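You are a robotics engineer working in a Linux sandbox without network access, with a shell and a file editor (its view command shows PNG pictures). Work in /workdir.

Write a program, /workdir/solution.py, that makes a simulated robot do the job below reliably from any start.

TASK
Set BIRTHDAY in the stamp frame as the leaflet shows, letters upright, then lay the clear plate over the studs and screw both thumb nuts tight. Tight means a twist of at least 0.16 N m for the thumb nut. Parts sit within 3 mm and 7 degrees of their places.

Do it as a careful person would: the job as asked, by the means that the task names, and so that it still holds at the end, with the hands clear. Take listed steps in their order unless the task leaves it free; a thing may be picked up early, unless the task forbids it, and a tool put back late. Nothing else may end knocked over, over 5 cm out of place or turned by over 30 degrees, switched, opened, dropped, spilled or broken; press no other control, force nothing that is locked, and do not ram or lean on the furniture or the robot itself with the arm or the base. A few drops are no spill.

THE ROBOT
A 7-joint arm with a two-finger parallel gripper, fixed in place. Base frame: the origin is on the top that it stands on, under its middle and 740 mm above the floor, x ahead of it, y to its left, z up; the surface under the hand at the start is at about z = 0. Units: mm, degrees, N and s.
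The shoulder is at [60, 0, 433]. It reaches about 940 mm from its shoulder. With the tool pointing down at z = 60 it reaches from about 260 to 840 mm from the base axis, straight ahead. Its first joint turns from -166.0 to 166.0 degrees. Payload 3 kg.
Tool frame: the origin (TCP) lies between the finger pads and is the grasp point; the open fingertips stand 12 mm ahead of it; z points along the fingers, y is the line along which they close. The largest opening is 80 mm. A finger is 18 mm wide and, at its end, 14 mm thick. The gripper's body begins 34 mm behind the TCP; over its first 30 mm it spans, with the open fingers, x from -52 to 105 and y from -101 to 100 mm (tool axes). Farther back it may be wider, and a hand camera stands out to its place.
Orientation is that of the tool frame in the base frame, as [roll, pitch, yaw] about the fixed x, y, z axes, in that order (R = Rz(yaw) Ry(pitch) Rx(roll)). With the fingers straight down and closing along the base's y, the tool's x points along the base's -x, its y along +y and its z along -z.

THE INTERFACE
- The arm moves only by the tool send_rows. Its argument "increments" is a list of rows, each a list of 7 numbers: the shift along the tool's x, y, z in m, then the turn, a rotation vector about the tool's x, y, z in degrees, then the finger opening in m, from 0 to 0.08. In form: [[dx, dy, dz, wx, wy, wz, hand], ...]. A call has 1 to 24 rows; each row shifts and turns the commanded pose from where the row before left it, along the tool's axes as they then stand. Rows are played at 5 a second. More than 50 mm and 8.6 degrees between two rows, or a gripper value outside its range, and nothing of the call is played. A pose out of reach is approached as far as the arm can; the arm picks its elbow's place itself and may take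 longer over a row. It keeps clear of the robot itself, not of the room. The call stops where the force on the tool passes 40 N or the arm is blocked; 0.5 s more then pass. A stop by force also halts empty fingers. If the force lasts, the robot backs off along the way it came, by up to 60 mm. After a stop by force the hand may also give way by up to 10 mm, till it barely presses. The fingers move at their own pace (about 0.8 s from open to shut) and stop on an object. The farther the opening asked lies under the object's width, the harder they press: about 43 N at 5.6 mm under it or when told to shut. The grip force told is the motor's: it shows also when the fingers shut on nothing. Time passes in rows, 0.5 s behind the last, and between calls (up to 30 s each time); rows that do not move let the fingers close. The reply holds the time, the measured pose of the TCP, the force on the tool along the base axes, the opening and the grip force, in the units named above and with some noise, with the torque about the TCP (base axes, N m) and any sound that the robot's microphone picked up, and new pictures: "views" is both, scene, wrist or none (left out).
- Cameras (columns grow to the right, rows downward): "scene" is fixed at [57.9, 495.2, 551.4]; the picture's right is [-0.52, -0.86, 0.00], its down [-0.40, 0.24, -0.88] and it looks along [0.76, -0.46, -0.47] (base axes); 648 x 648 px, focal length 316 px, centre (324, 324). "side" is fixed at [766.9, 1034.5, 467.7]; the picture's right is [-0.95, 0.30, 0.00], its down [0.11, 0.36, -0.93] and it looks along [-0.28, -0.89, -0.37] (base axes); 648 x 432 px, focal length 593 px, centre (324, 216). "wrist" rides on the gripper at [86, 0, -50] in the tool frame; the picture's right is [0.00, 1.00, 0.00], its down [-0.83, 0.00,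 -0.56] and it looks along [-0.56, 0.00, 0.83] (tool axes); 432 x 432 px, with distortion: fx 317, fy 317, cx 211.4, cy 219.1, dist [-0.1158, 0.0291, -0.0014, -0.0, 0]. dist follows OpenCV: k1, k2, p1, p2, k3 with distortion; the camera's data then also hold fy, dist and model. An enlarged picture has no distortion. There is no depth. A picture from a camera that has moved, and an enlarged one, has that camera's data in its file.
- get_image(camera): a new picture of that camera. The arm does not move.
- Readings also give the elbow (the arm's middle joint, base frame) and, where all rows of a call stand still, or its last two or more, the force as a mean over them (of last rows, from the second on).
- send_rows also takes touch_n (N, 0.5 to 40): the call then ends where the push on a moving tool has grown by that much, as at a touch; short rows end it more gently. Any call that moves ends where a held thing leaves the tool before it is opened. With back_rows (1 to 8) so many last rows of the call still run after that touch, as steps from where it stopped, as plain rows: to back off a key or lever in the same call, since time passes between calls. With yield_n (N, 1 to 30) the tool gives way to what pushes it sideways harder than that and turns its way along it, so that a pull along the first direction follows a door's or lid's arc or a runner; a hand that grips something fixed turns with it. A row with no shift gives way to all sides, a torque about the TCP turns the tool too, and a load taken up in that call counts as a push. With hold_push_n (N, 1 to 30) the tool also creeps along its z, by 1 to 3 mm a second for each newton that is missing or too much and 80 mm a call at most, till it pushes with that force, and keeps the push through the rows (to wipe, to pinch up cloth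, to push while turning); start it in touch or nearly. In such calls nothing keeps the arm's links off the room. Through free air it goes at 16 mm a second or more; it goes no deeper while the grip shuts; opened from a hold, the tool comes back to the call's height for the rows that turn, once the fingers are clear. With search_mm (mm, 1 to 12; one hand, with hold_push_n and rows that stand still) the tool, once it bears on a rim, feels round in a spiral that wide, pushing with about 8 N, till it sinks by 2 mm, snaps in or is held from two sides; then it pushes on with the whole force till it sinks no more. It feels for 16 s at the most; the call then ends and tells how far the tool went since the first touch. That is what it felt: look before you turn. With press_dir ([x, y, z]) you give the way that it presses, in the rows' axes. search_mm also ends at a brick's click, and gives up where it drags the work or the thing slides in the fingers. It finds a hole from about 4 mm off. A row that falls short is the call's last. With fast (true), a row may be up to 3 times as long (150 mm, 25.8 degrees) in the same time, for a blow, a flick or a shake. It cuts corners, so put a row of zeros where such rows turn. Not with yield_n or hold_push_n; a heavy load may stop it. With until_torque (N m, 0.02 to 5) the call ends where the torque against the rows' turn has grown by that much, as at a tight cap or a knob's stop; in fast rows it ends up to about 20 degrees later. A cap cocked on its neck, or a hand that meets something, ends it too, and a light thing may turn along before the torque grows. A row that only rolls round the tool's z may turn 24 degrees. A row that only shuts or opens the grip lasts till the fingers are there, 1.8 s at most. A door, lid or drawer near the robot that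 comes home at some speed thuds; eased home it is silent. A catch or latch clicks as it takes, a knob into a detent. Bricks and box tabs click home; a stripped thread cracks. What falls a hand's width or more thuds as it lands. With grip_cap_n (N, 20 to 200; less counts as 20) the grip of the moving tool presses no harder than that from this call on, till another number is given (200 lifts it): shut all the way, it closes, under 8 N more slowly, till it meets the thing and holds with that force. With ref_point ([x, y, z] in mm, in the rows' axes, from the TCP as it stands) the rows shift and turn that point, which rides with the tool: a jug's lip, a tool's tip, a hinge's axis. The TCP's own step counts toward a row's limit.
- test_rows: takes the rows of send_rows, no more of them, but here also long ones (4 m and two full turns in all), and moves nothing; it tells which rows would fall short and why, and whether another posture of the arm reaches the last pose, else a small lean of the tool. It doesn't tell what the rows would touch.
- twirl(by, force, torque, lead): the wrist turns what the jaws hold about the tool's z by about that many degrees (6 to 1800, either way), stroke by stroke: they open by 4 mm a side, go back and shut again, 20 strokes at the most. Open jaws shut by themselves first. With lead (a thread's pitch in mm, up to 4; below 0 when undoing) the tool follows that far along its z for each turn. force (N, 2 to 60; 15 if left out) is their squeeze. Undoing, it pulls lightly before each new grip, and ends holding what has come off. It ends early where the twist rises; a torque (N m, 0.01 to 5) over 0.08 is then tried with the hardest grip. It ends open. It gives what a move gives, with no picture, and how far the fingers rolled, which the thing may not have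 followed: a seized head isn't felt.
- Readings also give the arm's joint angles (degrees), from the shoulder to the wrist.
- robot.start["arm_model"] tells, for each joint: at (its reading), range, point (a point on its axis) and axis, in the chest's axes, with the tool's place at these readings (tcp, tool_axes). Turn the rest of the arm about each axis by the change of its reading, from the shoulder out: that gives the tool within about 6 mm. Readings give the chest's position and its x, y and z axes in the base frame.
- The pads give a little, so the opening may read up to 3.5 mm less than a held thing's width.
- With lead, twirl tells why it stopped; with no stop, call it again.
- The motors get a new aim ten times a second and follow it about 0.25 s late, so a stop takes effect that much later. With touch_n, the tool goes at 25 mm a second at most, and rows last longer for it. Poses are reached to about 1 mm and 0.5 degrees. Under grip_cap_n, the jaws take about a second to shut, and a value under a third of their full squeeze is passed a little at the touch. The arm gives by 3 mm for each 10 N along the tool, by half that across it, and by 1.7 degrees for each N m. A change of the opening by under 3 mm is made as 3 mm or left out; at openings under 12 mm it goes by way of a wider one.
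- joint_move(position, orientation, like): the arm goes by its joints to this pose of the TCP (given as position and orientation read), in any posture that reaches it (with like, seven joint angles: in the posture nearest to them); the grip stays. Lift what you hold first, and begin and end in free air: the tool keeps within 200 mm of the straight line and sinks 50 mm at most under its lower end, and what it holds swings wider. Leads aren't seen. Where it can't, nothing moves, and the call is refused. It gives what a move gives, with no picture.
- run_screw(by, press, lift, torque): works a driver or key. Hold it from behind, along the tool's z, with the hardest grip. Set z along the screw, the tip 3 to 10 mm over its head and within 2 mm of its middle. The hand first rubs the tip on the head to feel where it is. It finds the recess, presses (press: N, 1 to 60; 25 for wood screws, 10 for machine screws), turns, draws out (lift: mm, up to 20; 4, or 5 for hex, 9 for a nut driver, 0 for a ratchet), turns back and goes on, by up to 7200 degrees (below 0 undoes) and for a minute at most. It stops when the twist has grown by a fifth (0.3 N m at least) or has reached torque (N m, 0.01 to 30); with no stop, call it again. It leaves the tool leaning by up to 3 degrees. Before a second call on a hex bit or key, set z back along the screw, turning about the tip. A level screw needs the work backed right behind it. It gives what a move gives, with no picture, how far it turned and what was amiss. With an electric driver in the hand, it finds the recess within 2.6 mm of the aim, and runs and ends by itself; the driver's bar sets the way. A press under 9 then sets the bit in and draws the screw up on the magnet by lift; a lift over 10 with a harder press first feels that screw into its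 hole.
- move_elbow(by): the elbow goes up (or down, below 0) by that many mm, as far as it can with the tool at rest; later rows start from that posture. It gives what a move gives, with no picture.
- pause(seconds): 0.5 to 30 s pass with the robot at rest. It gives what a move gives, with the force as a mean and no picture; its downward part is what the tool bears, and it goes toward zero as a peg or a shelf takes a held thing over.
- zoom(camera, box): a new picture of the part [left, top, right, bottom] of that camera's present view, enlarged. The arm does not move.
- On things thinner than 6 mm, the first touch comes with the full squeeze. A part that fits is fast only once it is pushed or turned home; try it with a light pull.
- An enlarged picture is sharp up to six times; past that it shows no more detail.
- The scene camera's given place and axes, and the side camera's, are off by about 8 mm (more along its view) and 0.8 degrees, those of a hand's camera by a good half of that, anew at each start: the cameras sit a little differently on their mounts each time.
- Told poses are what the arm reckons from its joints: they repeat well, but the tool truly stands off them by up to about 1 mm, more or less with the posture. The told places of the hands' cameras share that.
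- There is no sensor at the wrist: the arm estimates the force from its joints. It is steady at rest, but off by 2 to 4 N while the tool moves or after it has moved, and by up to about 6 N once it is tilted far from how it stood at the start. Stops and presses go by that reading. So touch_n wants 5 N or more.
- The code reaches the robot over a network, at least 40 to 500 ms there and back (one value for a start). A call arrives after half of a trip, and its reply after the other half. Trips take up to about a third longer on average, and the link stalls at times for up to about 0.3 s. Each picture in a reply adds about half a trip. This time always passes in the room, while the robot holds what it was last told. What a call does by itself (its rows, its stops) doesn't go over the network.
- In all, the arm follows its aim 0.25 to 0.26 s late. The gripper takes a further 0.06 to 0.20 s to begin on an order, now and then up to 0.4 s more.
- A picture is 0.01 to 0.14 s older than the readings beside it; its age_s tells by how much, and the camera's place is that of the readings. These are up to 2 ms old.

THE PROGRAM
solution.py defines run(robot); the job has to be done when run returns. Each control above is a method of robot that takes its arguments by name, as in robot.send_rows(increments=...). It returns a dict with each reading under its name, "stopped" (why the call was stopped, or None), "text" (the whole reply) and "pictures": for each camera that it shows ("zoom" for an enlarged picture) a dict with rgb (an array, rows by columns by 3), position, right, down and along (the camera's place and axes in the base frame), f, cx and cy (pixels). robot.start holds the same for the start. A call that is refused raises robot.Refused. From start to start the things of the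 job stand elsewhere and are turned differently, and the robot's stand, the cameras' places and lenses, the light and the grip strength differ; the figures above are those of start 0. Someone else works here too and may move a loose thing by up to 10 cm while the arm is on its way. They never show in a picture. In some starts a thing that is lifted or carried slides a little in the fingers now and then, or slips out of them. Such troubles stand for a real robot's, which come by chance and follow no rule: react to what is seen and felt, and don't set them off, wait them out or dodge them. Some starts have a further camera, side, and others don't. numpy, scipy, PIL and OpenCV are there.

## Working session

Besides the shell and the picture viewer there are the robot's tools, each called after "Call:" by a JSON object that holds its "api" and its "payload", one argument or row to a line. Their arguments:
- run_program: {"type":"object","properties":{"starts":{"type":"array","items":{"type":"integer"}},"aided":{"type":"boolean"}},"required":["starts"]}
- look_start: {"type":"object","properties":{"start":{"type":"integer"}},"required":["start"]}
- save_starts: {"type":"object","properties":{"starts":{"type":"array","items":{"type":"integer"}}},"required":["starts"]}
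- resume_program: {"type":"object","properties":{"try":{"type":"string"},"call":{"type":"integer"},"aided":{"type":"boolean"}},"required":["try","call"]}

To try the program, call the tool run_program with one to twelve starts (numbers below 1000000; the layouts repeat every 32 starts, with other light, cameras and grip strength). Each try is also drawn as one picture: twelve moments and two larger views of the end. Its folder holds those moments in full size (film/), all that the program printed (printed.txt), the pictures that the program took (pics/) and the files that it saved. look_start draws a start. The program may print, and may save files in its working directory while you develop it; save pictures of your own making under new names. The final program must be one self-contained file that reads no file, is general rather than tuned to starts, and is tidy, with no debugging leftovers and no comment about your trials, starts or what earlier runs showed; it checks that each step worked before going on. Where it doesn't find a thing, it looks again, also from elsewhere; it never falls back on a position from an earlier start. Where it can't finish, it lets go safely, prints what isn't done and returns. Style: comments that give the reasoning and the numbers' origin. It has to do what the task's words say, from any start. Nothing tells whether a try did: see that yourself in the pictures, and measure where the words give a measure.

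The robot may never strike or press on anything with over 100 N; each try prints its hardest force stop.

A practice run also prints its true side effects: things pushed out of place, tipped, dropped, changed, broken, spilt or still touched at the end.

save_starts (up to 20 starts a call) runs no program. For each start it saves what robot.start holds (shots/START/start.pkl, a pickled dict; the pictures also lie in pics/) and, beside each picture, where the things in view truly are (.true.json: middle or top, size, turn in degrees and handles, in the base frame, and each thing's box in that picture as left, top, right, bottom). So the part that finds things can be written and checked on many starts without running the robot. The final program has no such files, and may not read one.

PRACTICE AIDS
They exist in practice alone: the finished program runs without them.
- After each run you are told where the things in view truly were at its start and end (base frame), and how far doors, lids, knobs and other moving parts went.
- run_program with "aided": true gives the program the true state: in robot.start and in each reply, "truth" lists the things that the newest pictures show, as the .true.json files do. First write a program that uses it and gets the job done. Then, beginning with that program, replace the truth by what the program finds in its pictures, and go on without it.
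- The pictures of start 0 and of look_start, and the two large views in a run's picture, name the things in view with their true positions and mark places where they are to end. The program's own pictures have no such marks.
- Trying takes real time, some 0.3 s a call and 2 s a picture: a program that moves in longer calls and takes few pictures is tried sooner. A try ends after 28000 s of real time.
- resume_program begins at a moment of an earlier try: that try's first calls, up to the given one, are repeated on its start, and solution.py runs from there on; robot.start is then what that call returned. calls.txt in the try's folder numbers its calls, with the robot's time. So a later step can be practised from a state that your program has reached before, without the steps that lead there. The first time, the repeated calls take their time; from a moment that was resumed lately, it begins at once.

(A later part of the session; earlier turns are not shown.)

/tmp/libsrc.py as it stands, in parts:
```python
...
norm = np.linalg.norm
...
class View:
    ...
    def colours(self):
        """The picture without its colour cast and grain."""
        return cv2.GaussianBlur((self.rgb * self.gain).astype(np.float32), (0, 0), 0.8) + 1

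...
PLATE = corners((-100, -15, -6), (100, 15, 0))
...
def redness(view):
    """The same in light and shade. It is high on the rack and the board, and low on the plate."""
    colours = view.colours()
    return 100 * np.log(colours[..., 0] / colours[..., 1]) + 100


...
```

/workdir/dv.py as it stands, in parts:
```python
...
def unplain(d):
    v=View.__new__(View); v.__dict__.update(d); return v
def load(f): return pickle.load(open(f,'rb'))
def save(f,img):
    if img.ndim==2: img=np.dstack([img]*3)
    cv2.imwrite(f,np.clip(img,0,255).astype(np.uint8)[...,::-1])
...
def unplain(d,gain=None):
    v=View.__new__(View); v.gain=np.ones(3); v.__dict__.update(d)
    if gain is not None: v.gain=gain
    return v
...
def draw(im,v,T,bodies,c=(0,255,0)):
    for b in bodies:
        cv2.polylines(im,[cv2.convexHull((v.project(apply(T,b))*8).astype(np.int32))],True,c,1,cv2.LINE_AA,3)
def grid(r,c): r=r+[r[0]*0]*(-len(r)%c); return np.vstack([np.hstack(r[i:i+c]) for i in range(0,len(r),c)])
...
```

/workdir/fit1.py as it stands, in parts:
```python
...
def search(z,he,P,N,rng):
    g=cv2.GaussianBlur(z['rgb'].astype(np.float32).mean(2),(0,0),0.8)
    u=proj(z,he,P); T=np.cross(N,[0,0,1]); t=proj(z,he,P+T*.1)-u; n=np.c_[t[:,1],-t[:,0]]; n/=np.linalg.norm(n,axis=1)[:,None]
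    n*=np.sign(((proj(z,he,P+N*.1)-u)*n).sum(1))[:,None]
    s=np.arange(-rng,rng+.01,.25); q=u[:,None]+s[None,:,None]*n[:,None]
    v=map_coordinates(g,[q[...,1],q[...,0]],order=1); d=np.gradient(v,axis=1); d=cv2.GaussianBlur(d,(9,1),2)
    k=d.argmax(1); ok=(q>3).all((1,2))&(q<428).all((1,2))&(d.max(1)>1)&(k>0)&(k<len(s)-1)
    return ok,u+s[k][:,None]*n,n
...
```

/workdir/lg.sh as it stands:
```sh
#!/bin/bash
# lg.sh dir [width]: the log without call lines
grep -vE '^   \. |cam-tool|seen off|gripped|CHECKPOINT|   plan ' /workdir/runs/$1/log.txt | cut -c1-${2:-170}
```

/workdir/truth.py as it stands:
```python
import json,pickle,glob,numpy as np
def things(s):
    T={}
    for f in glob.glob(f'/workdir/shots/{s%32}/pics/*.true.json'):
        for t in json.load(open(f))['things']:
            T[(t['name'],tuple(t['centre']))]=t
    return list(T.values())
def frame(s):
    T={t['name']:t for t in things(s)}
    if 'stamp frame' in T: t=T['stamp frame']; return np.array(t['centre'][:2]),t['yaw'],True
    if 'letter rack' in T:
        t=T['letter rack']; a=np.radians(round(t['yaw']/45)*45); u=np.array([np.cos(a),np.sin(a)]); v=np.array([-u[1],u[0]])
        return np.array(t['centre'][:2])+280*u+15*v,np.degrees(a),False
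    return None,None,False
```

```bash
cd /workdir; for s in 33 57; do echo == $s; ./lg.sh 038_start$s 190 | tail -62 | head -38 | cut -c1-170; done
```

```text
== 33
found plate [593.97 125.32  24.  ] 44.782886804550955 0.0
SOCKET 7 0.7
MOVE peg Y stage cost 0.3 width 16  tool in part [0. 0. 2.] lean 0 0 start 0.0 end 0.0 place 0.0 cpu 23
   held peg Y across 0.86 y -0.52 ray -3.03 pivot 0.8 met 0.97 
MOVE peg Y final cost 1.0 width 22  tool in part [ 1.07 -0.    2.31] lean 10 10 start 0.3 end 0.7 place 0.0 cpu 25
   held peg Y across 2.21 y 0.00 ray 0.50 pivot 1.7 met 0.97 SLID
   held peg Y across -0.03 y 0.02 ray 0.80 pivot -0.2 met 0.98 
   frame at 59.5 [-0.17 -0.84  0.  ] 0.03 met 0.85
   feel (0, 0) before [-0.43 -0.12 -0.22] after [-1.03  0.08] depth 19.5 [-0.7, -2.5, 1.1]
   height [-0.99  1.05  0.57] free [-0.56  1.45 -0.31]
SOCKET 6 0.3
MOVE peg A final cost 0.4 width 22  tool in part [-2.5  0.   2. ] lean 0 0 start 0.0 end 0.3 place 0.0 cpu 27
FORCED DROP peg A [467.4 253.   82.9] 6 17
TROUBLE forced drop
   fits peg A [(0.55, 76), (0.33, 97), (0.85, 83), (0.6, 94), (0.84, 83), (0.58, 94), (0.33, 85), (0.33, 88), (0.86, 83), (0.6, 94), (0.86, 83), (0.6, 94), (0.33, 176), (
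found peg A [538.57 404.64   7.89] -66 83
MOVE peg A stage cost 0.2 width 22  tool in part [ 7.88 -0.   -4.61] lean 3 4 start 0.1 end 0.2 place 0.0 cpu 36
   held peg A across -0.08 y -0.03 ray 0.14 pivot -0.2 met 0.96 
   fits peg A [(0.42, 91), (0.83, 85), (0.62, 97), (0.62, 96), (0.83, 85), (0.33, 83), (0.36, 87), (0.82, 85), (0.62, 95), (0.62, 95), (0.82, 85), (0.43, 174), (0.39, 174
found peg A [362.18 403.96   7.88] 154 85
MOVE peg A stage cost 2.7 width 22  tool in part [-6.64  0.   -0.88] lean 49 35 start 1.7 end 0.9 place 0.0 cpu 41
   held peg A across 0.11 y -0.32 ray -0.17 pivot -2.8 met 0.86 
found peg A [361.08 406.1   13.5 ] 142 0
MOVE peg A final cost 0.5 width 22  tool in part [-2.5  0.   2. ] lean 0 0 start 0.0 end 0.3 place 0.0 cpu 42
   held peg A across 2.11 y 0.33 ray 1.14 pivot 0.4 met 0.95 SLID
   held peg A across -0.01 y 0.02 ray 1.25 pivot 0.0 met 0.93 
   frame at 42.5 [-1.87 -1.03  0.  ] -0.02 met 0.78
   feel (0, 0) before [ 0.51 -0.11  0.02] after [ 0.21 -0.51] depth -0.5 [-0.5, -0.2, 3.5]
   feel (0.8, 0) before [0.47 0.36 0.42] after [0.17 0.16] depth -0.3 [-0.5, -0.1, -0.1]
   feel (-0.8, 0) before [-0.56  0.12 -0.18] after [ 0.24 -0.28] depth -0.6 [-0.6, -0.7, 0.1]
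   feel (0, 0.7) before [ 0.11 -0.11 -0.48] after [-0.09 -0.11] depth -0.2 [0.1, -0.7, 0.0]
   feel (0, -0.7) before [-0.7  -0.21 -0.58] after [-0.2  -0.01] depth -0.1 [0.3, -0.1, 2.2]
   feel (1.5, 0) before [ 0.17 -0.25  0.32] after [-0.33 -0.05] depth 19.7 [-0.5, 0.5, -0.3]
   height [-0.96  1.01  1.68] free [-0.19  1.75  0.32]
SOCKET 5 0.0
MOVE peg D final cost 0.1 width 22  tool in part [-2.5  0.   2. ] lean 0 0 start 0.0 end 0.0 place 0.0 cpu 46
   held peg D across -0.09 y -0.06 ray -1.35 pivot 0.2 met 1.00 
   frame at 25.5 [-0.56 -0.84  0.  ] 0.07 met 0.94
== 57
found peg B [473.53 228.37   7.79] 168 84
MOVE peg B stage cost 0.3 width 22  tool in part [-7.88  0.   -4.61] lean 4 4 start 0.2 end 0.2 place 0.0 cpu 46
   held peg B across -0.24 y -0.34 ray 1.19 pivot -5.6 met 0.98 SLID
   fits peg B [(0.71, 96), (0.84, 84), (0.67, 98), (0.82, 83), (0.76, 94), (0.82, 84), (0.51, 84), (0.75, 94), (0.82, 84), (0.51, 82), (0.51, 178), (0.54, 176), (0.49, 17
found peg B [465.52 231.44   7.77] -66 84
MOVE peg B stage cost 2.5 width 22  tool in part [-6.64  0.   -0.88] lean 48 35 start 1.5 end 0.9 place 0.0 cpu 52
   held peg B across 0.31 y -0.23 ray -0.24 pivot 6.4 met 0.81 SLID
found peg B [463.67 236.19  13.5 ] -60 0
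MOVE peg B final cost 0.0 width 22  tool in part [0. 0. 2.] lean 0 0 start 0.0 end 0.0 place 0.0 cpu 53
   held peg B across 2.18 y 0.09 ray -0.83 pivot 0.5 met 0.97 SLID
   held peg B across 0.01 y 0.00 ray -0.85 pivot -0.0 met 0.97 
   frame at -59.5 [-0.18 -0.11  0.  ] 0.00 met 0.96
   feel (0, 0) before [ 0.5  -0.22  0.19] after [0.5  0.08] depth 20.3 [-0.7, -0.5, 2.4]
   height [ 0.43 -0.49 -0.4 ] free [ 0.92 -0.06  0.45]
SOCKET 1 0.0
MOVE peg I final cost 0.1 width 22  tool in part [2.5 0.  2. ] lean 0 0 start 0.0 end 0.0 place 0.0 cpu 56
   held peg I across -0.03 y -0.14 ray -0.51 pivot 0.9 met 0.87 
   frame at -42.5 [2.18 0.06 0.  ] 0.02 met 0.88
   feel (0, 0) before [ 0.18 -0.16 -0.2 ] after [-0.72 -0.36] depth 3.4 [-0.1, -1.4, 0.7]
   feel (0.8, 0) before [0.04 0.1  0.3 ] after [ 0.24 -0.6 ] depth 20.3 [0.5, 0.3, -0.2]
   height [ 0.27 -0.31  1.22] free [0.8  0.15 0.32]
SOCKET 2 0.0
MOVE peg R final cost 0.1 width 22  tool in part [2.5 0.  2. ] lean 0 0 start 0.0 end 0.0 place 0.0 cpu 59
   held peg R across -0.15 y 0.04 ray -0.94 pivot 0.7 met 0.89 
   frame at -25.5 [ 0.33 -0.1   0.  ] 0.03 met 0.93
   feel (0, 0) before [ 0.7  -0.24  0.1 ] after [ 0.4  -0.34] depth 20.4 [0.1, -1.1, 0.1]
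   height [ 0.15 -0.17  1.03] free [ 0.13 -0.18  1.05]
SOCKET 3 0.0
MOVE peg T final cost 0.1 width 22  tool in part [2.5 0.  2. ] lean 0 0 start 0.0 end 0.0 place 0.0 cpu 61
   held peg T across -0.47 y -0.02 ray -0.44 pivot 0.6 met 0.92 
   frame at -8.5 [-0.34 -0.    0.  ] 0.06 met 1.00
   feel (0, 0) before [-0.74  0.36 -0.1 ] after [-0.84  0.36] depth 19.6 [1.6, -1.6, -0.5]
   height [-0.58  0.66 -0.33] free [-1.07  0.24  0.51]
SOCKET 4 0.0
MOVE peg H final cost 0.1 width 22  tool in part [2.5 0.  2. ] lean 0 0 start 0.0 end 0.0 place 0.0 cpu 63
FORCED DROP peg H [424.9 375.8 107.8] 4 16
TROUBLE forced drop
found peg H [403.38 299.2   13.5 ] 107 0
```

```bash
cd /workdir; cat lg.sh; for s in 58 63 43 53; do echo == $s; grep -v '^   \.' runs/038_start$s/log.txt | sed -n '/lay the plate/,$p' | cut -c1-170 | head -24; done; for s in 33 57; do echo == $s; grep -v '^   \.' runs/038_start$s/log.txt | grep -v fits| tail -26 | head -14 | cut -c1-170; done
```

```text
#!/bin/bash
# lg.sh dir [width]: the log without call lines
grep -vE '^   \. |cam-tool|seen off|gripped|CHECKPOINT|   plan ' /workdir/runs/$1/log.txt | cut -c1-${2:-170}
== 58
CHECKPOINT 426 lay the plate
MOVE plate final cost 0.0 width 30  tool in part [-35.   0.   3.] lean 0 0 start 0.0 end 0.0 place 0.0 cpu 67
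   plate as known [-0.06  0.29  0.  ] met 0.96
   seen off [-0.06  0.29  0.  ] [0.   0.   0.03]
   gripped plate off [ 0.37 -0.   -0.2 ] [0.2  0.1  0.19] gap 29.2
FORCED DROP plate [205.7 338.7  79.6] 9 9
TROUBLE forced drop
   plate [239.89 377.58  23.43] yaw 90.2 tilt 87.3 met 0.55 3
found plate [239.89 377.58  23.43] 90.19100824385876 87.28075808479466
TROUBLE the plate cannot be gripped where it is
   plate [208.97 412.3  -57.72] yaw 90.2 tilt 80.3 met 0.58 3
found plate [208.97 412.3  -57.72] 90.16347418710492 80.31182203295704
TROUBLE the plate cannot be gripped where it is
   plate [176.11 367.75  19.59] yaw 89.9 tilt 83.9 met 0.67 3
found plate [176.11 367.75  19.59] 89.87075959177137 83.92869593488196
TROUBLE the plate cannot be gripped where it is
   plate [177.07 370.66  21.03] yaw 89.2 tilt 90.0 met 0.60 3
found plate [177.07 370.66  21.03] 89.24149770518413 89.96699726373936
TROUBLE the plate cannot be gripped where it is
   plate [211.98 377.07  29.39] yaw 90.2 tilt 24.3 met 0.54 3
found plate [211.98 377.07  29.39] 90.21140587599744 24.27562367155787
TROUBLE the plate cannot be gripped where it is
   plate [243.82 374.15  30.99] yaw 90.2 tilt 16.1 met 0.45 3
   plate [204.8  360.83 -38.33] yaw 90.2 tilt 33.5 met 0.61 3
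== 63
CHECKPOINT 317 lay the plate
MOVE plate final cost 1.5 width 30  tool in part [-5.  0.  5.] lean 0 0 start 0.3 end 0.1 place 0.0 cpu 46
   plate as known [-0.25  0.16  0.  ] met 0.97
   seen off [-0.25  0.16  0.  ] [0.   0.   0.13]
   gripped plate off [0.74 0.03 0.9 ] [-0.2   0.2  -0.14] gap 29.1
FORCED DROP plate [256.1 268.1  84.8] 8 9
TROUBLE forced drop
   plate [259.62 321.72  26.86] yaw 89.5 tilt 28.8 met 0.68 3
found plate [259.62 321.72  26.86] 89.49678431023914 28.774124848828563
TROUBLE the plate cannot be gripped where it is
   plate [216.08 246.84  24.  ] yaw 89.9 tilt 0.0 met 0.40 3
   plate [246.82 275.66 -83.15] yaw 89.8 tilt 77.7 met 0.70 3
found plate [246.82 275.66 -83.15] 89.7990202533382 77.65929316893835
TROUBLE the plate cannot be gripped where it is
   plate [216.23 285.28  24.  ] yaw 89.9 tilt 0.0 met 0.35 3
   plate [289.48 271.65  24.37] yaw 89.8 tilt 68.2 met 0.62 3
found plate [289.48 271.65  24.37] 89.82678756329074 68.1852439176168
TROUBLE the plate cannot be gripped where it is
   plate [216.27 253.72  24.  ] yaw 89.9 tilt 0.0 met 0.43 3
   plate [250.15 295.92 -60.32] yaw 90.0 tilt 35.3 met 0.68 3
found plate [250.15 295.92 -60.32] 89.9659906158302 35.266806601870805
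TROUBLE the plate cannot be gripped where it is
   plate [259.44 312.64  26.32] yaw 89.5 tilt 28.1 met 0.67 3
found plate [259.44 312.64  26.32] 89.48378703127803 28.093976833209783
== 43
CHECKPOINT 332 lay the plate
MOVE plate final cost 0.0 width 30  tool in part [-35.   0.   3.] lean 0 0 start 0.0 end 0.0 place 0.0 cpu 46
   plate as known [ 0.34 -0.18  0.  ] met 0.96
   seen off [ 0.34 -0.18  0.  ] [0.   0.   0.04]
   gripped plate off [0.94 0.48 0.6 ] [-0.1 -0.  -0.1] gap 29.2
FORCED DROP plate [643.3 105.3  84.6] 6 11
TROUBLE forced drop
   plate [601.64 170.8    6.  ] yaw 3.8 tilt 0.0 met 0.84 3
found plate [601.64 170.8    6.  ] 3.7703967419332196 0.0
MOVE plate stage cost 5.0 width 30  tool in part [-85.   0.   7.] lean 0 0 start 2.5 end 0.5 place 0.0 cpu 85
   plate as known [ 0.63 -0.51  0.  ] met 0.90
   seen off [ 0.63 -0.51  0.  ] [ 0.    0.   -0.07]
TROUBLE the fingers met something 8 mm short of the plate
   plate [601.51 170.97   6.  ] yaw 3.8 tilt 0.0 met 0.84 3
found plate [601.51 170.97   6.  ] 3.7666201409826687 0.0
MOVE plate stage cost 7.1 width 30  tool in part [-85.   0.   7.] lean 0 0 start 4.6 end 0.5 place 0.0 cpu 125
   plate as known [ 0.76 -0.55  0.  ] met 0.88
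   seen off [ 0.76 -0.55  0.  ] [ 0.    0.   -0.08]
TROUBLE the fingers met something 8 mm short of the plate
   plate [601.71 170.78   6.  ] yaw 3.7 tilt 0.0 met 0.83 3
found plate [601.71 170.78   6.  ] 3.7428636732187646 0.0
MOVE plate stage cost 8.8 width 30  tool in part [85.  0.  7.] lean 0 0 start 4.5 end 0.5 place 0.0 cpu 164
   plate as known [-0.29 -0.94  0.  ] met 1.00
   seen off [-0.29 -0.94  0.  ] [ 0.    0.   -0.03]
== 53
CHECKPOINT 597 lay the plate
MOVE plate final cost 0.0 width 30  tool in part [-35.   0.   3.] lean 0 0 start 0.0 end 0.0 place 0.0 cpu 98
   plate as known [0.56 0.25 0.  ] met 0.98
   seen off [0.56 0.25 0.  ] [0.   0.   0.02]
   gripped plate off [-0.01  0.1  -0.3 ] [-0.2   0.2   0.04] gap 29.0
FORCED DROP plate [418.9 129.   79.2] 7 9
TROUBLE forced drop
   plate [420.66 153.12   9.34] yaw 45.2 tilt 60.7 met 0.65 3
found plate [420.66 153.12   9.34] 45.21360947555596 60.718711600378604
TROUBLE the plate cannot be gripped where it is
   plate [445.73 178.3    9.54] yaw 45.1 tilt 61.3 met 0.64 3
found plate [445.73 178.3    9.54] 45.134153239783146 61.253177951629056
TROUBLE the plate cannot be gripped where it is
   plate [406.24 141.55   9.92] yaw 45.1 tilt 0.8 met 0.47 3
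found plate [406.24 141.55   9.92] 45.14067157008053 0.7542457336792734
TROUBLE the plate cannot be gripped where it is
   plate [420.62 153.15   9.38] yaw 45.2 tilt 61.0 met 0.65 3
found plate [420.62 153.15   9.38] 45.183131692842785 61.00969918474784
TROUBLE the plate cannot be gripped where it is
   plate [445.44 180.99  10.3 ] yaw 45.2 tilt 2.6 met 0.47 3
found plate [445.44 180.99  10.3 ] 45.18199642887249 2.608116309450295
TROUBLE the plate cannot be gripped where it is
   plate [439.14 171.86   9.81] yaw 45.1 tilt 61.2 met 0.64 3
found plate [439.14 171.86   9.81] 45.123231695849995 61.23128210539273
== 33
   height [-0.57  0.6   0.49] free [-1.05  0.15  1.31]
SOCKET 4 0.0
MOVE peg H final cost 0.3 width 22  tool in part [-2.5  0.   2. ] lean 0 0 start 0.2 end 0.0 place 0.0 cpu 48
   seen off [-1.53 -1.94  0.  ] [ 0.   0.  -0.2]
   gripped peg H off [-0.07 -0.58 -0.2 ] [-0.3  -0.2   0.33] gap 21.4
FORCED DROP peg H [633.5 281.8 109.4] 3 30
TROUBLE forced drop
found peg H [663.71 293.99   8.69] 65 87
MOVE peg H stage cost 1.7 width 34.03263952245563 ROUGH tool in part [  8.61   0.01 -15.83] lean 0 0 start 0.6 end 0.0 place 0.0 cpu 56
   seen off [0. 0. 0.] [0. 0. 0.]
   gripped peg H off [ 0.3   0.45 -0.7 ] [-0.1  0.2  0.1] gap 32.7
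found peg H [463.42 416.01   7.53] 54 85
TROUBLE the peg H cannot be gripped where it is
found peg H [463.41 416.09   7.95] 56 85
== 57
   gripped peg H off [ 0.23  0.4  -0.1 ] [-0.2  -0.   -0.24] gap 21.3
   held peg H across 0.01 y 0.02 ray -0.91 pivot 0.5 met 0.90 
   frame at 8.5 [-0.34  0.52  0.  ] -0.04 met 0.99
   feel (0, 0) before [-0.01 -0.06  0.6 ] after [0.49 0.24] depth 20.4 [0.1, -1.8, 0.9]
   height [-0.31  0.35  0.03] free [-0.54  0.15  0.42]
SOCKET 5 0.0
MOVE peg D stage cost 2.9 width 16  tool in part [-0.   -6.64 -0.88] lean 35 35 start 1.6 end 0.9 place 0.0 cpu 69
   seen off [-0.9  -0.73  0.  ] [ 0.    0.   -0.12]
   gripped peg D off [-0.1   0.48  0.27] [-0.08 -0.1   0.11] gap 15.4
FORCED DROP peg D [500.  620.3 105.5] 8 55
TROUBLE forced drop
found peg D [499.64 743.17   7.14] 123 83
TROUBLE the peg D cannot be gripped where it is
found peg D [499.87 743.13   7.11] 121 83
```

```bash
cd /workdir; python - <<'E'
from dv import *
ims=[]
for s in (58,63,53,43):
    fs=sorted(glob.glob('runs/038_start%d/plate*.pkl'%s),key=lambda f:int(f.split('plate')[-1][:-4]))
    views,rough,T=load(fs[1]); print(fs[1],rough[:3,3])
    for v in views:
        v=unplain(v); im=v.rgb.copy(); draw(im,v,rough,[PLATE],(255,0,0)); ims.append(cv2.resize(im,(400,400)))
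    r=redness(v); ims.append(cv2.resize(np.dstack([np.clip((r-95)*6,0,255).astype(np.uint8)]*3),(400,400)))
save('pics/pl5.png',grid(ims,4))
E
```

```text
runs/038_start58/plate457.pkl [209.7 324.7  20. ]
runs/038_start63/plate345.pkl [258.1 220.1  20. ]
runs/038_start53/plate623.pkl [422.9 187.   20. ]
runs/038_start43/plate360.pkl [595.3 167.3  20. ]
```

View /workdir/pics/pl5.png

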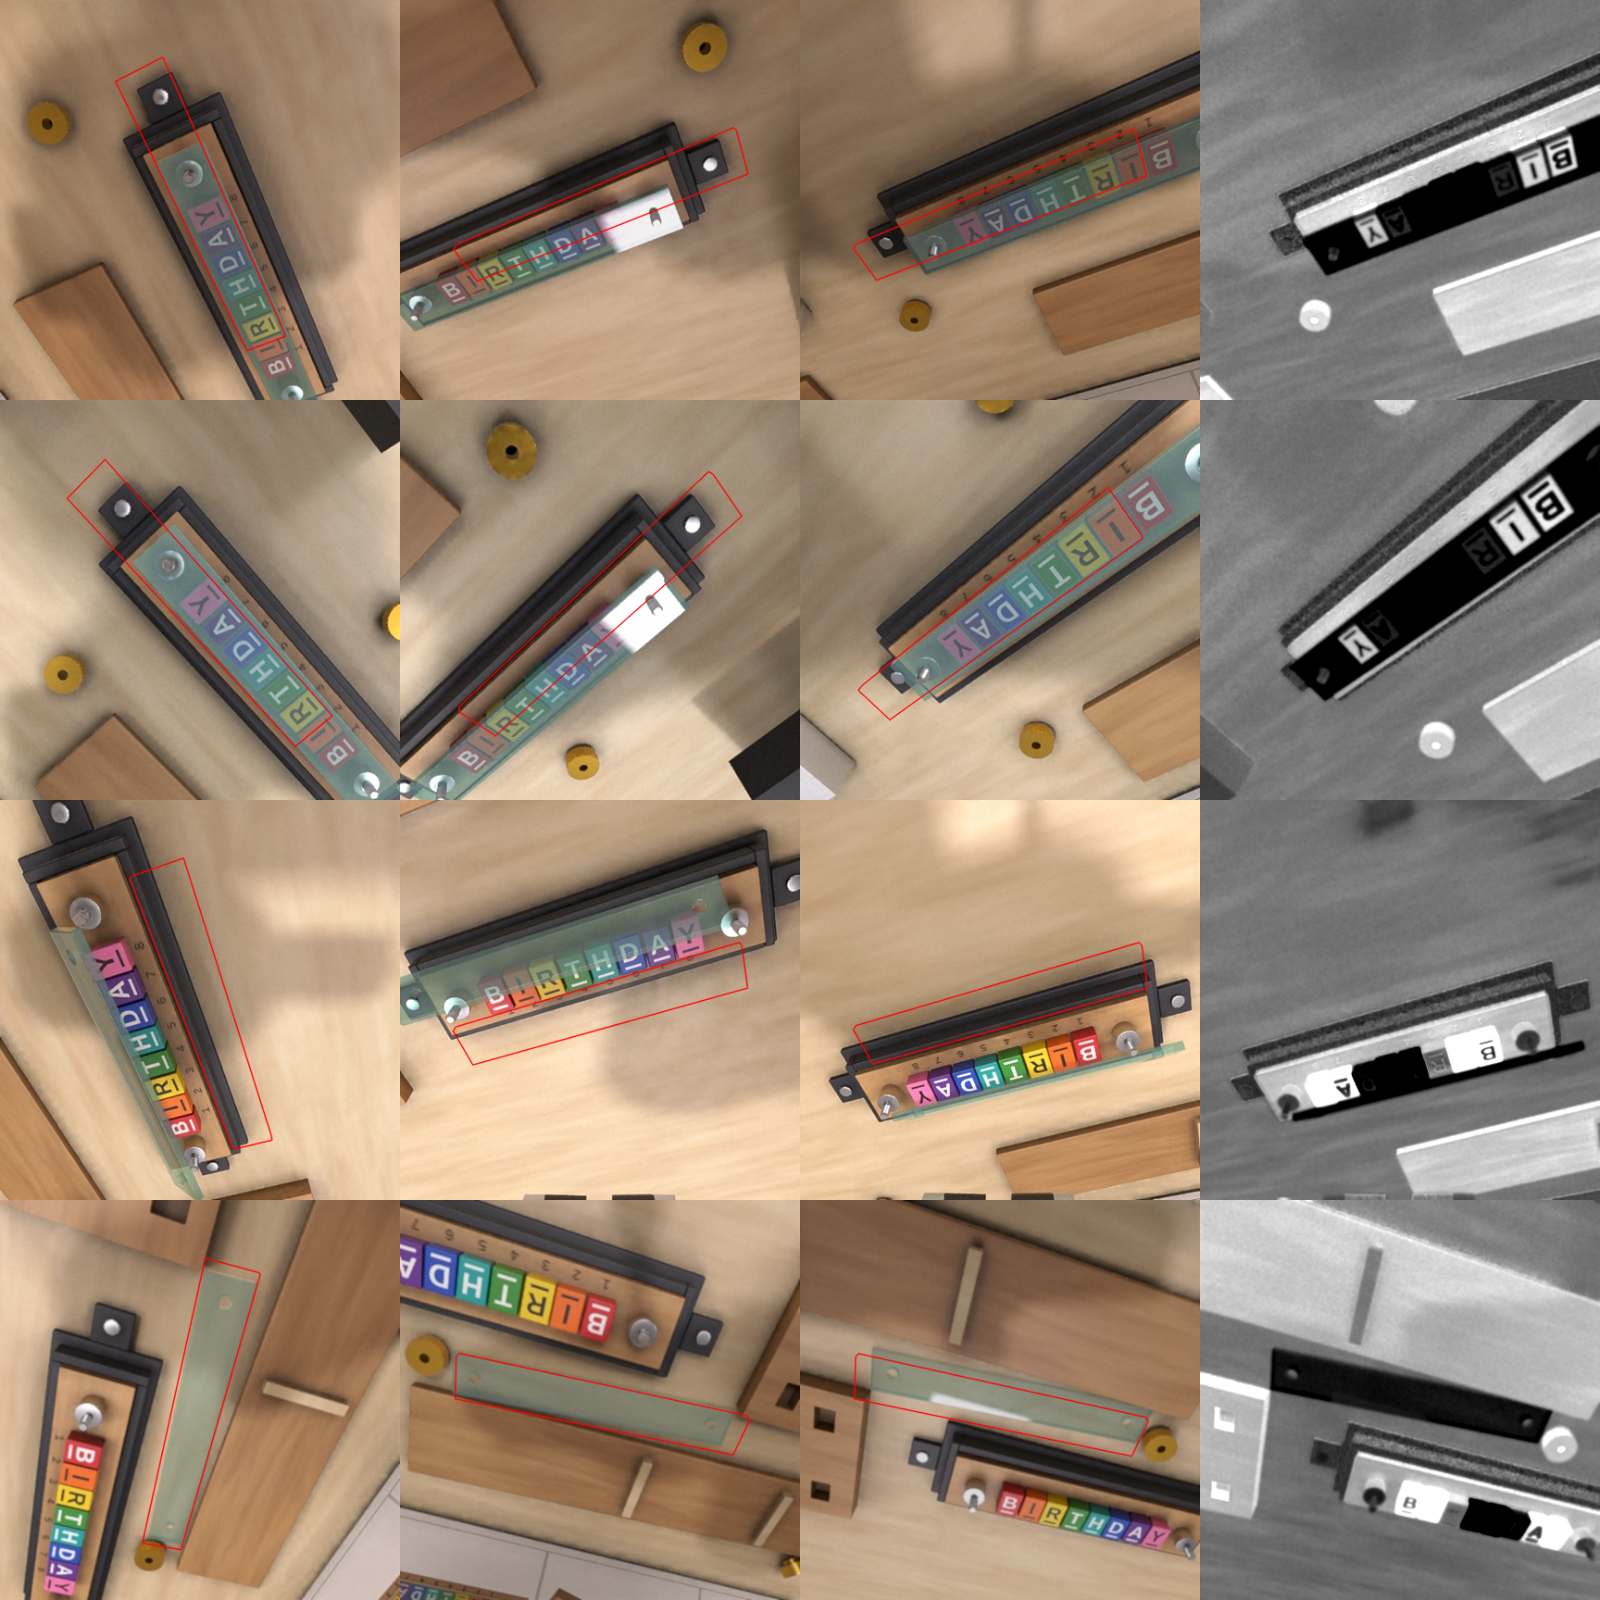

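```bash
cd /workdir; python - <<'E'
import glob,re,numpy as np
for f in sorted(glob.glob('runs/0[23]*_start*/log.txt')):
    L=open(f).read().split('\n'); g=None; n=0
    for i,l in enumerate(L):
        if l.startswith('   gripped'):
            n+=1
            name=l[11:].split(' off')[0]
            m=re.search(r't([\d.]+) p(\[.*?\])',L[i-1]); g=(name,float(m[1]),np.array(eval(m[2])),i) if m else None
        if 'left the tool' in l and l.startswith('   .') and g and not any('FORCED' in x for x in L[g[3]:i+4]):
            m=re.search(r't([\d.]+) p(\[.*?\])',l); p=np.array(eval(m[2]))
            print(f[5:-8],'grip#',n,g[0],'dt %.1f'%(float(m[1])-g[1]),'dxy %d'%np.linalg.norm((p-g[2])[:2]),'z %d'%p[2],re.search(r'row \d+',l)[0],l.split()[3])
E
```

```text
025_start0 grip# 7 peg D dt 3.2 dxy 172 z 106 row 8 15
025_start0 grip# 13 second nut dt 2.7 dxy 74 z 104 row 6 12
025_start14 grip# 10 first nut dt 2.5 dxy 11 z 105 row 4 12
025_start8 grip# 11 second nut dt 2.4 dxy 9 z 104 row 4 17
033_start17 grip# 11 plate dt 3.0 dxy 12 z 84 row 5 16
033_start29 grip# 13 frame dt 1.4 dxy 0 z 56 row 1 4
033_start29 grip# 14 frame dt 2.1 dxy 0 z 72 row 4 4
033_start6 grip# 12 frame dt 1.4 dxy 0 z 47 row 1 19
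034_start9 grip# 2 peg Y dt 3.5 dxy 55 z 82 row 7 17
034_start9 grip# 6 peg H dt 3.2 dxy 72 z 83 row 6 8
034_start9 grip# 12 peg B dt 3.7 dxy 56 z 106 row 9 13
034_start9 grip# 16 second nut dt 2.9 dxy 85 z 74 row 7 12
035_start30 grip# 9 peg I dt 1.8 dxy 0 z 53 row 1 12
035_start30 grip# 12 peg I dt 4.6 dxy 103 z 82 row 14 16
036_start0 grip# 7 peg H dt 4.7 dxy 105 z 67 row 14 24
036_start25 grip# 4 peg D dt 11.1 dxy 27 z 73 row 10 19
036_start26 grip# 5 first nut dt 3.1 dxy 0 z 99 row 5 5
038_start53 grip# 8 peg H dt 4.9 dxy 112 z 88 row 16 18
038_start53 grip# 13 peg I dt 3.8 dxy 77 z 83 row 12 23
038_start62 grip# 5 peg T dt 2.7 dxy 79 z 82 row 7 13
```

```bash
cd /workdir; cat > /tmp/pl7.py <<'E'
from dv import *
ims=[]
def ex(v):
    r,g,b=cv2.split(v.colours()); return (g-(r+b)/2)/(g+12)
for f in ('038_start58/plate457','038_start63/plate345','038_start53/plate623','038_start43/plate360','036_start1/plate1871','036_start16/plate1459'):
    views,rough,T=load('runs/'+f+'.pkl')
    for v in views[:2]:
        v=unplain(v); ims.append(cv2.resize(v.rgb,(300,300)))
        ims.append(cv2.resize(np.dstack([np.clip((ex(v)+0.05)*1000,0,255).astype(np.uint8)]*3),(300,300)))
save('pics/pl5.png',grid(ims,4))
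E
PYTHONPATH=/workdir:$PYTHONPATH python /tmp/pl7.py; cat /tmp/pl4.py
```

```text
from dv import *
import multiprocessing as mp, dv, time
out=[]
def dbg(*a): out.append(a)
dv.dbg=dbg
def one(r):
    f,t,_,_=r; views,rough,_=load(f); views=[unplain(v) for v in views]; out.clear(); t0=time.time()
    return f,t,locate_plate(views,rough[:3,3],[6,24,47]),(out[-1] if out else None),time.time()-t0
if __name__=='__main__':
    R=mp.Pool(2).map(one,load('/tmp/pl1.pkl')); n=0
    for f,t,L,o,dt in R:
        level=min(t[2],180-t[2])<1
        if L is not None and level and tilt_of(L)<.01 and norm(apply(L,(0,0,-3))-t[0])<2.2: n+=1; continue
        print(f[14:-4],'z',t[0][2],'tilt',t[2],'none' if L is None else 'err %s slope %.1f roll %.1f'%(apply(L,(0,0,-3))-t[0],np.degrees(np.arcsin(L[2,0])),np.degrees(np.arcsin(L[2,1]))),o and (round(o[1][2],1),o[2:]))
    print(n,'good; time',np.mean([r[4] for r in R]),'met',np.sort([float(r[3][2].split()[-1]) for r in R if r[3]])[:12],'dz',np.sort([r[3][1][2]-r[1][0][2]-3 for r in R if r[3] and r[1][2] in(0,180)])[[0,1,2,-4,-3,-2,-1]])
```

```bash
cd /workdir && wc -l src/*.py && cat /tmp/pl7.py && cat /tmp/pl4.py
```

```text
   269 src/a_base.py
   299 src/b_arm.py
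   172 src/c_frame.py
   288 src/d_parts.py
    55 src/dev.py
   191 src/e_room.py
   295 src/f_kinds.py
    69 src/g_start.py
   323 src/h_bench.py
   184 src/i_plan.py
   185 src/j_handle.py
   289 src/k_steps.py
    56 src/l_turn.py
    80 src/m_run.py
     3 src/x_all.py
    52 src/x_drop.py
     9 src/x_p1.py
    10 src/x_s2.py
    29 src/x_stress.py
    34 src/x_survey.py
    16 src/x_t.py
  2908 total
from dv import *
ims=[]
def ex(v):
    r,g,b=cv2.split(v.colours()); return (g-(r+b)/2)/(g+12)
for f in ('038_start58/plate457','038_start63/plate345','038_start53/plate623','038_start43/plate360','036_start1/plate1871','036_start16/plate1459'):
    views,rough,T=load('runs/'+f+'.pkl')
    for v in views[:2]:
        v=unplain(v); ims.append(cv2.resize(v.rgb,(300,300)))
        ims.append(cv2.resize(np.dstack([np.clip((ex(v)+0.05)*1000,0,255).astype(np.uint8)]*3),(300,300)))
save('pics/pl5.png',grid(ims,4))
from dv import *
import multiprocessing as mp, dv, time
out=[]
def dbg(*a): out.append(a)
dv.dbg=dbg
def one(r):
    f,t,_,_=r; views,rough,_=load(f); views=[unplain(v) for v in views]; out.clear(); t0=time.time()
    return f,t,locate_plate(views,rough[:3,3],[6,24,47]),(out[-1] if out else None),time.time()-t0
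if __name__=='__main__':
    R=mp.Pool(2).map(one,load('/tmp/pl1.pkl')); n=0
    for f,t,L,o,dt in R:
        level=min(t[2],180-t[2])<1
        if L is not None and level and tilt_of(L)<.01 and norm(apply(L,(0,0,-3))-t[0])<2.2: n+=1; continue
        print(f[14:-4],'z',t[0][2],'tilt',t[2],'none' if L is None else 'err %s slope %.1f roll %.1f'%(apply(L,(0,0,-3))-t[0],np.degrees(np.arcsin(L[2,0])),np.degrees(np.arcsin(L[2,1]))),o and (round(o[1][2],1),o[2:]))
    print(n,'good; time',np.mean([r[4] for r in R]),'met',np.sort([float(r[3][2].split()[-1]) for r in R if r[3]])[:12],'dz',np.sort([r[3][1][2]-r[1][0][2]-3 for r in R if r[3] and r[1][2] in(0,180)])[[0,1,2,-4,-3,-2,-1]])
```

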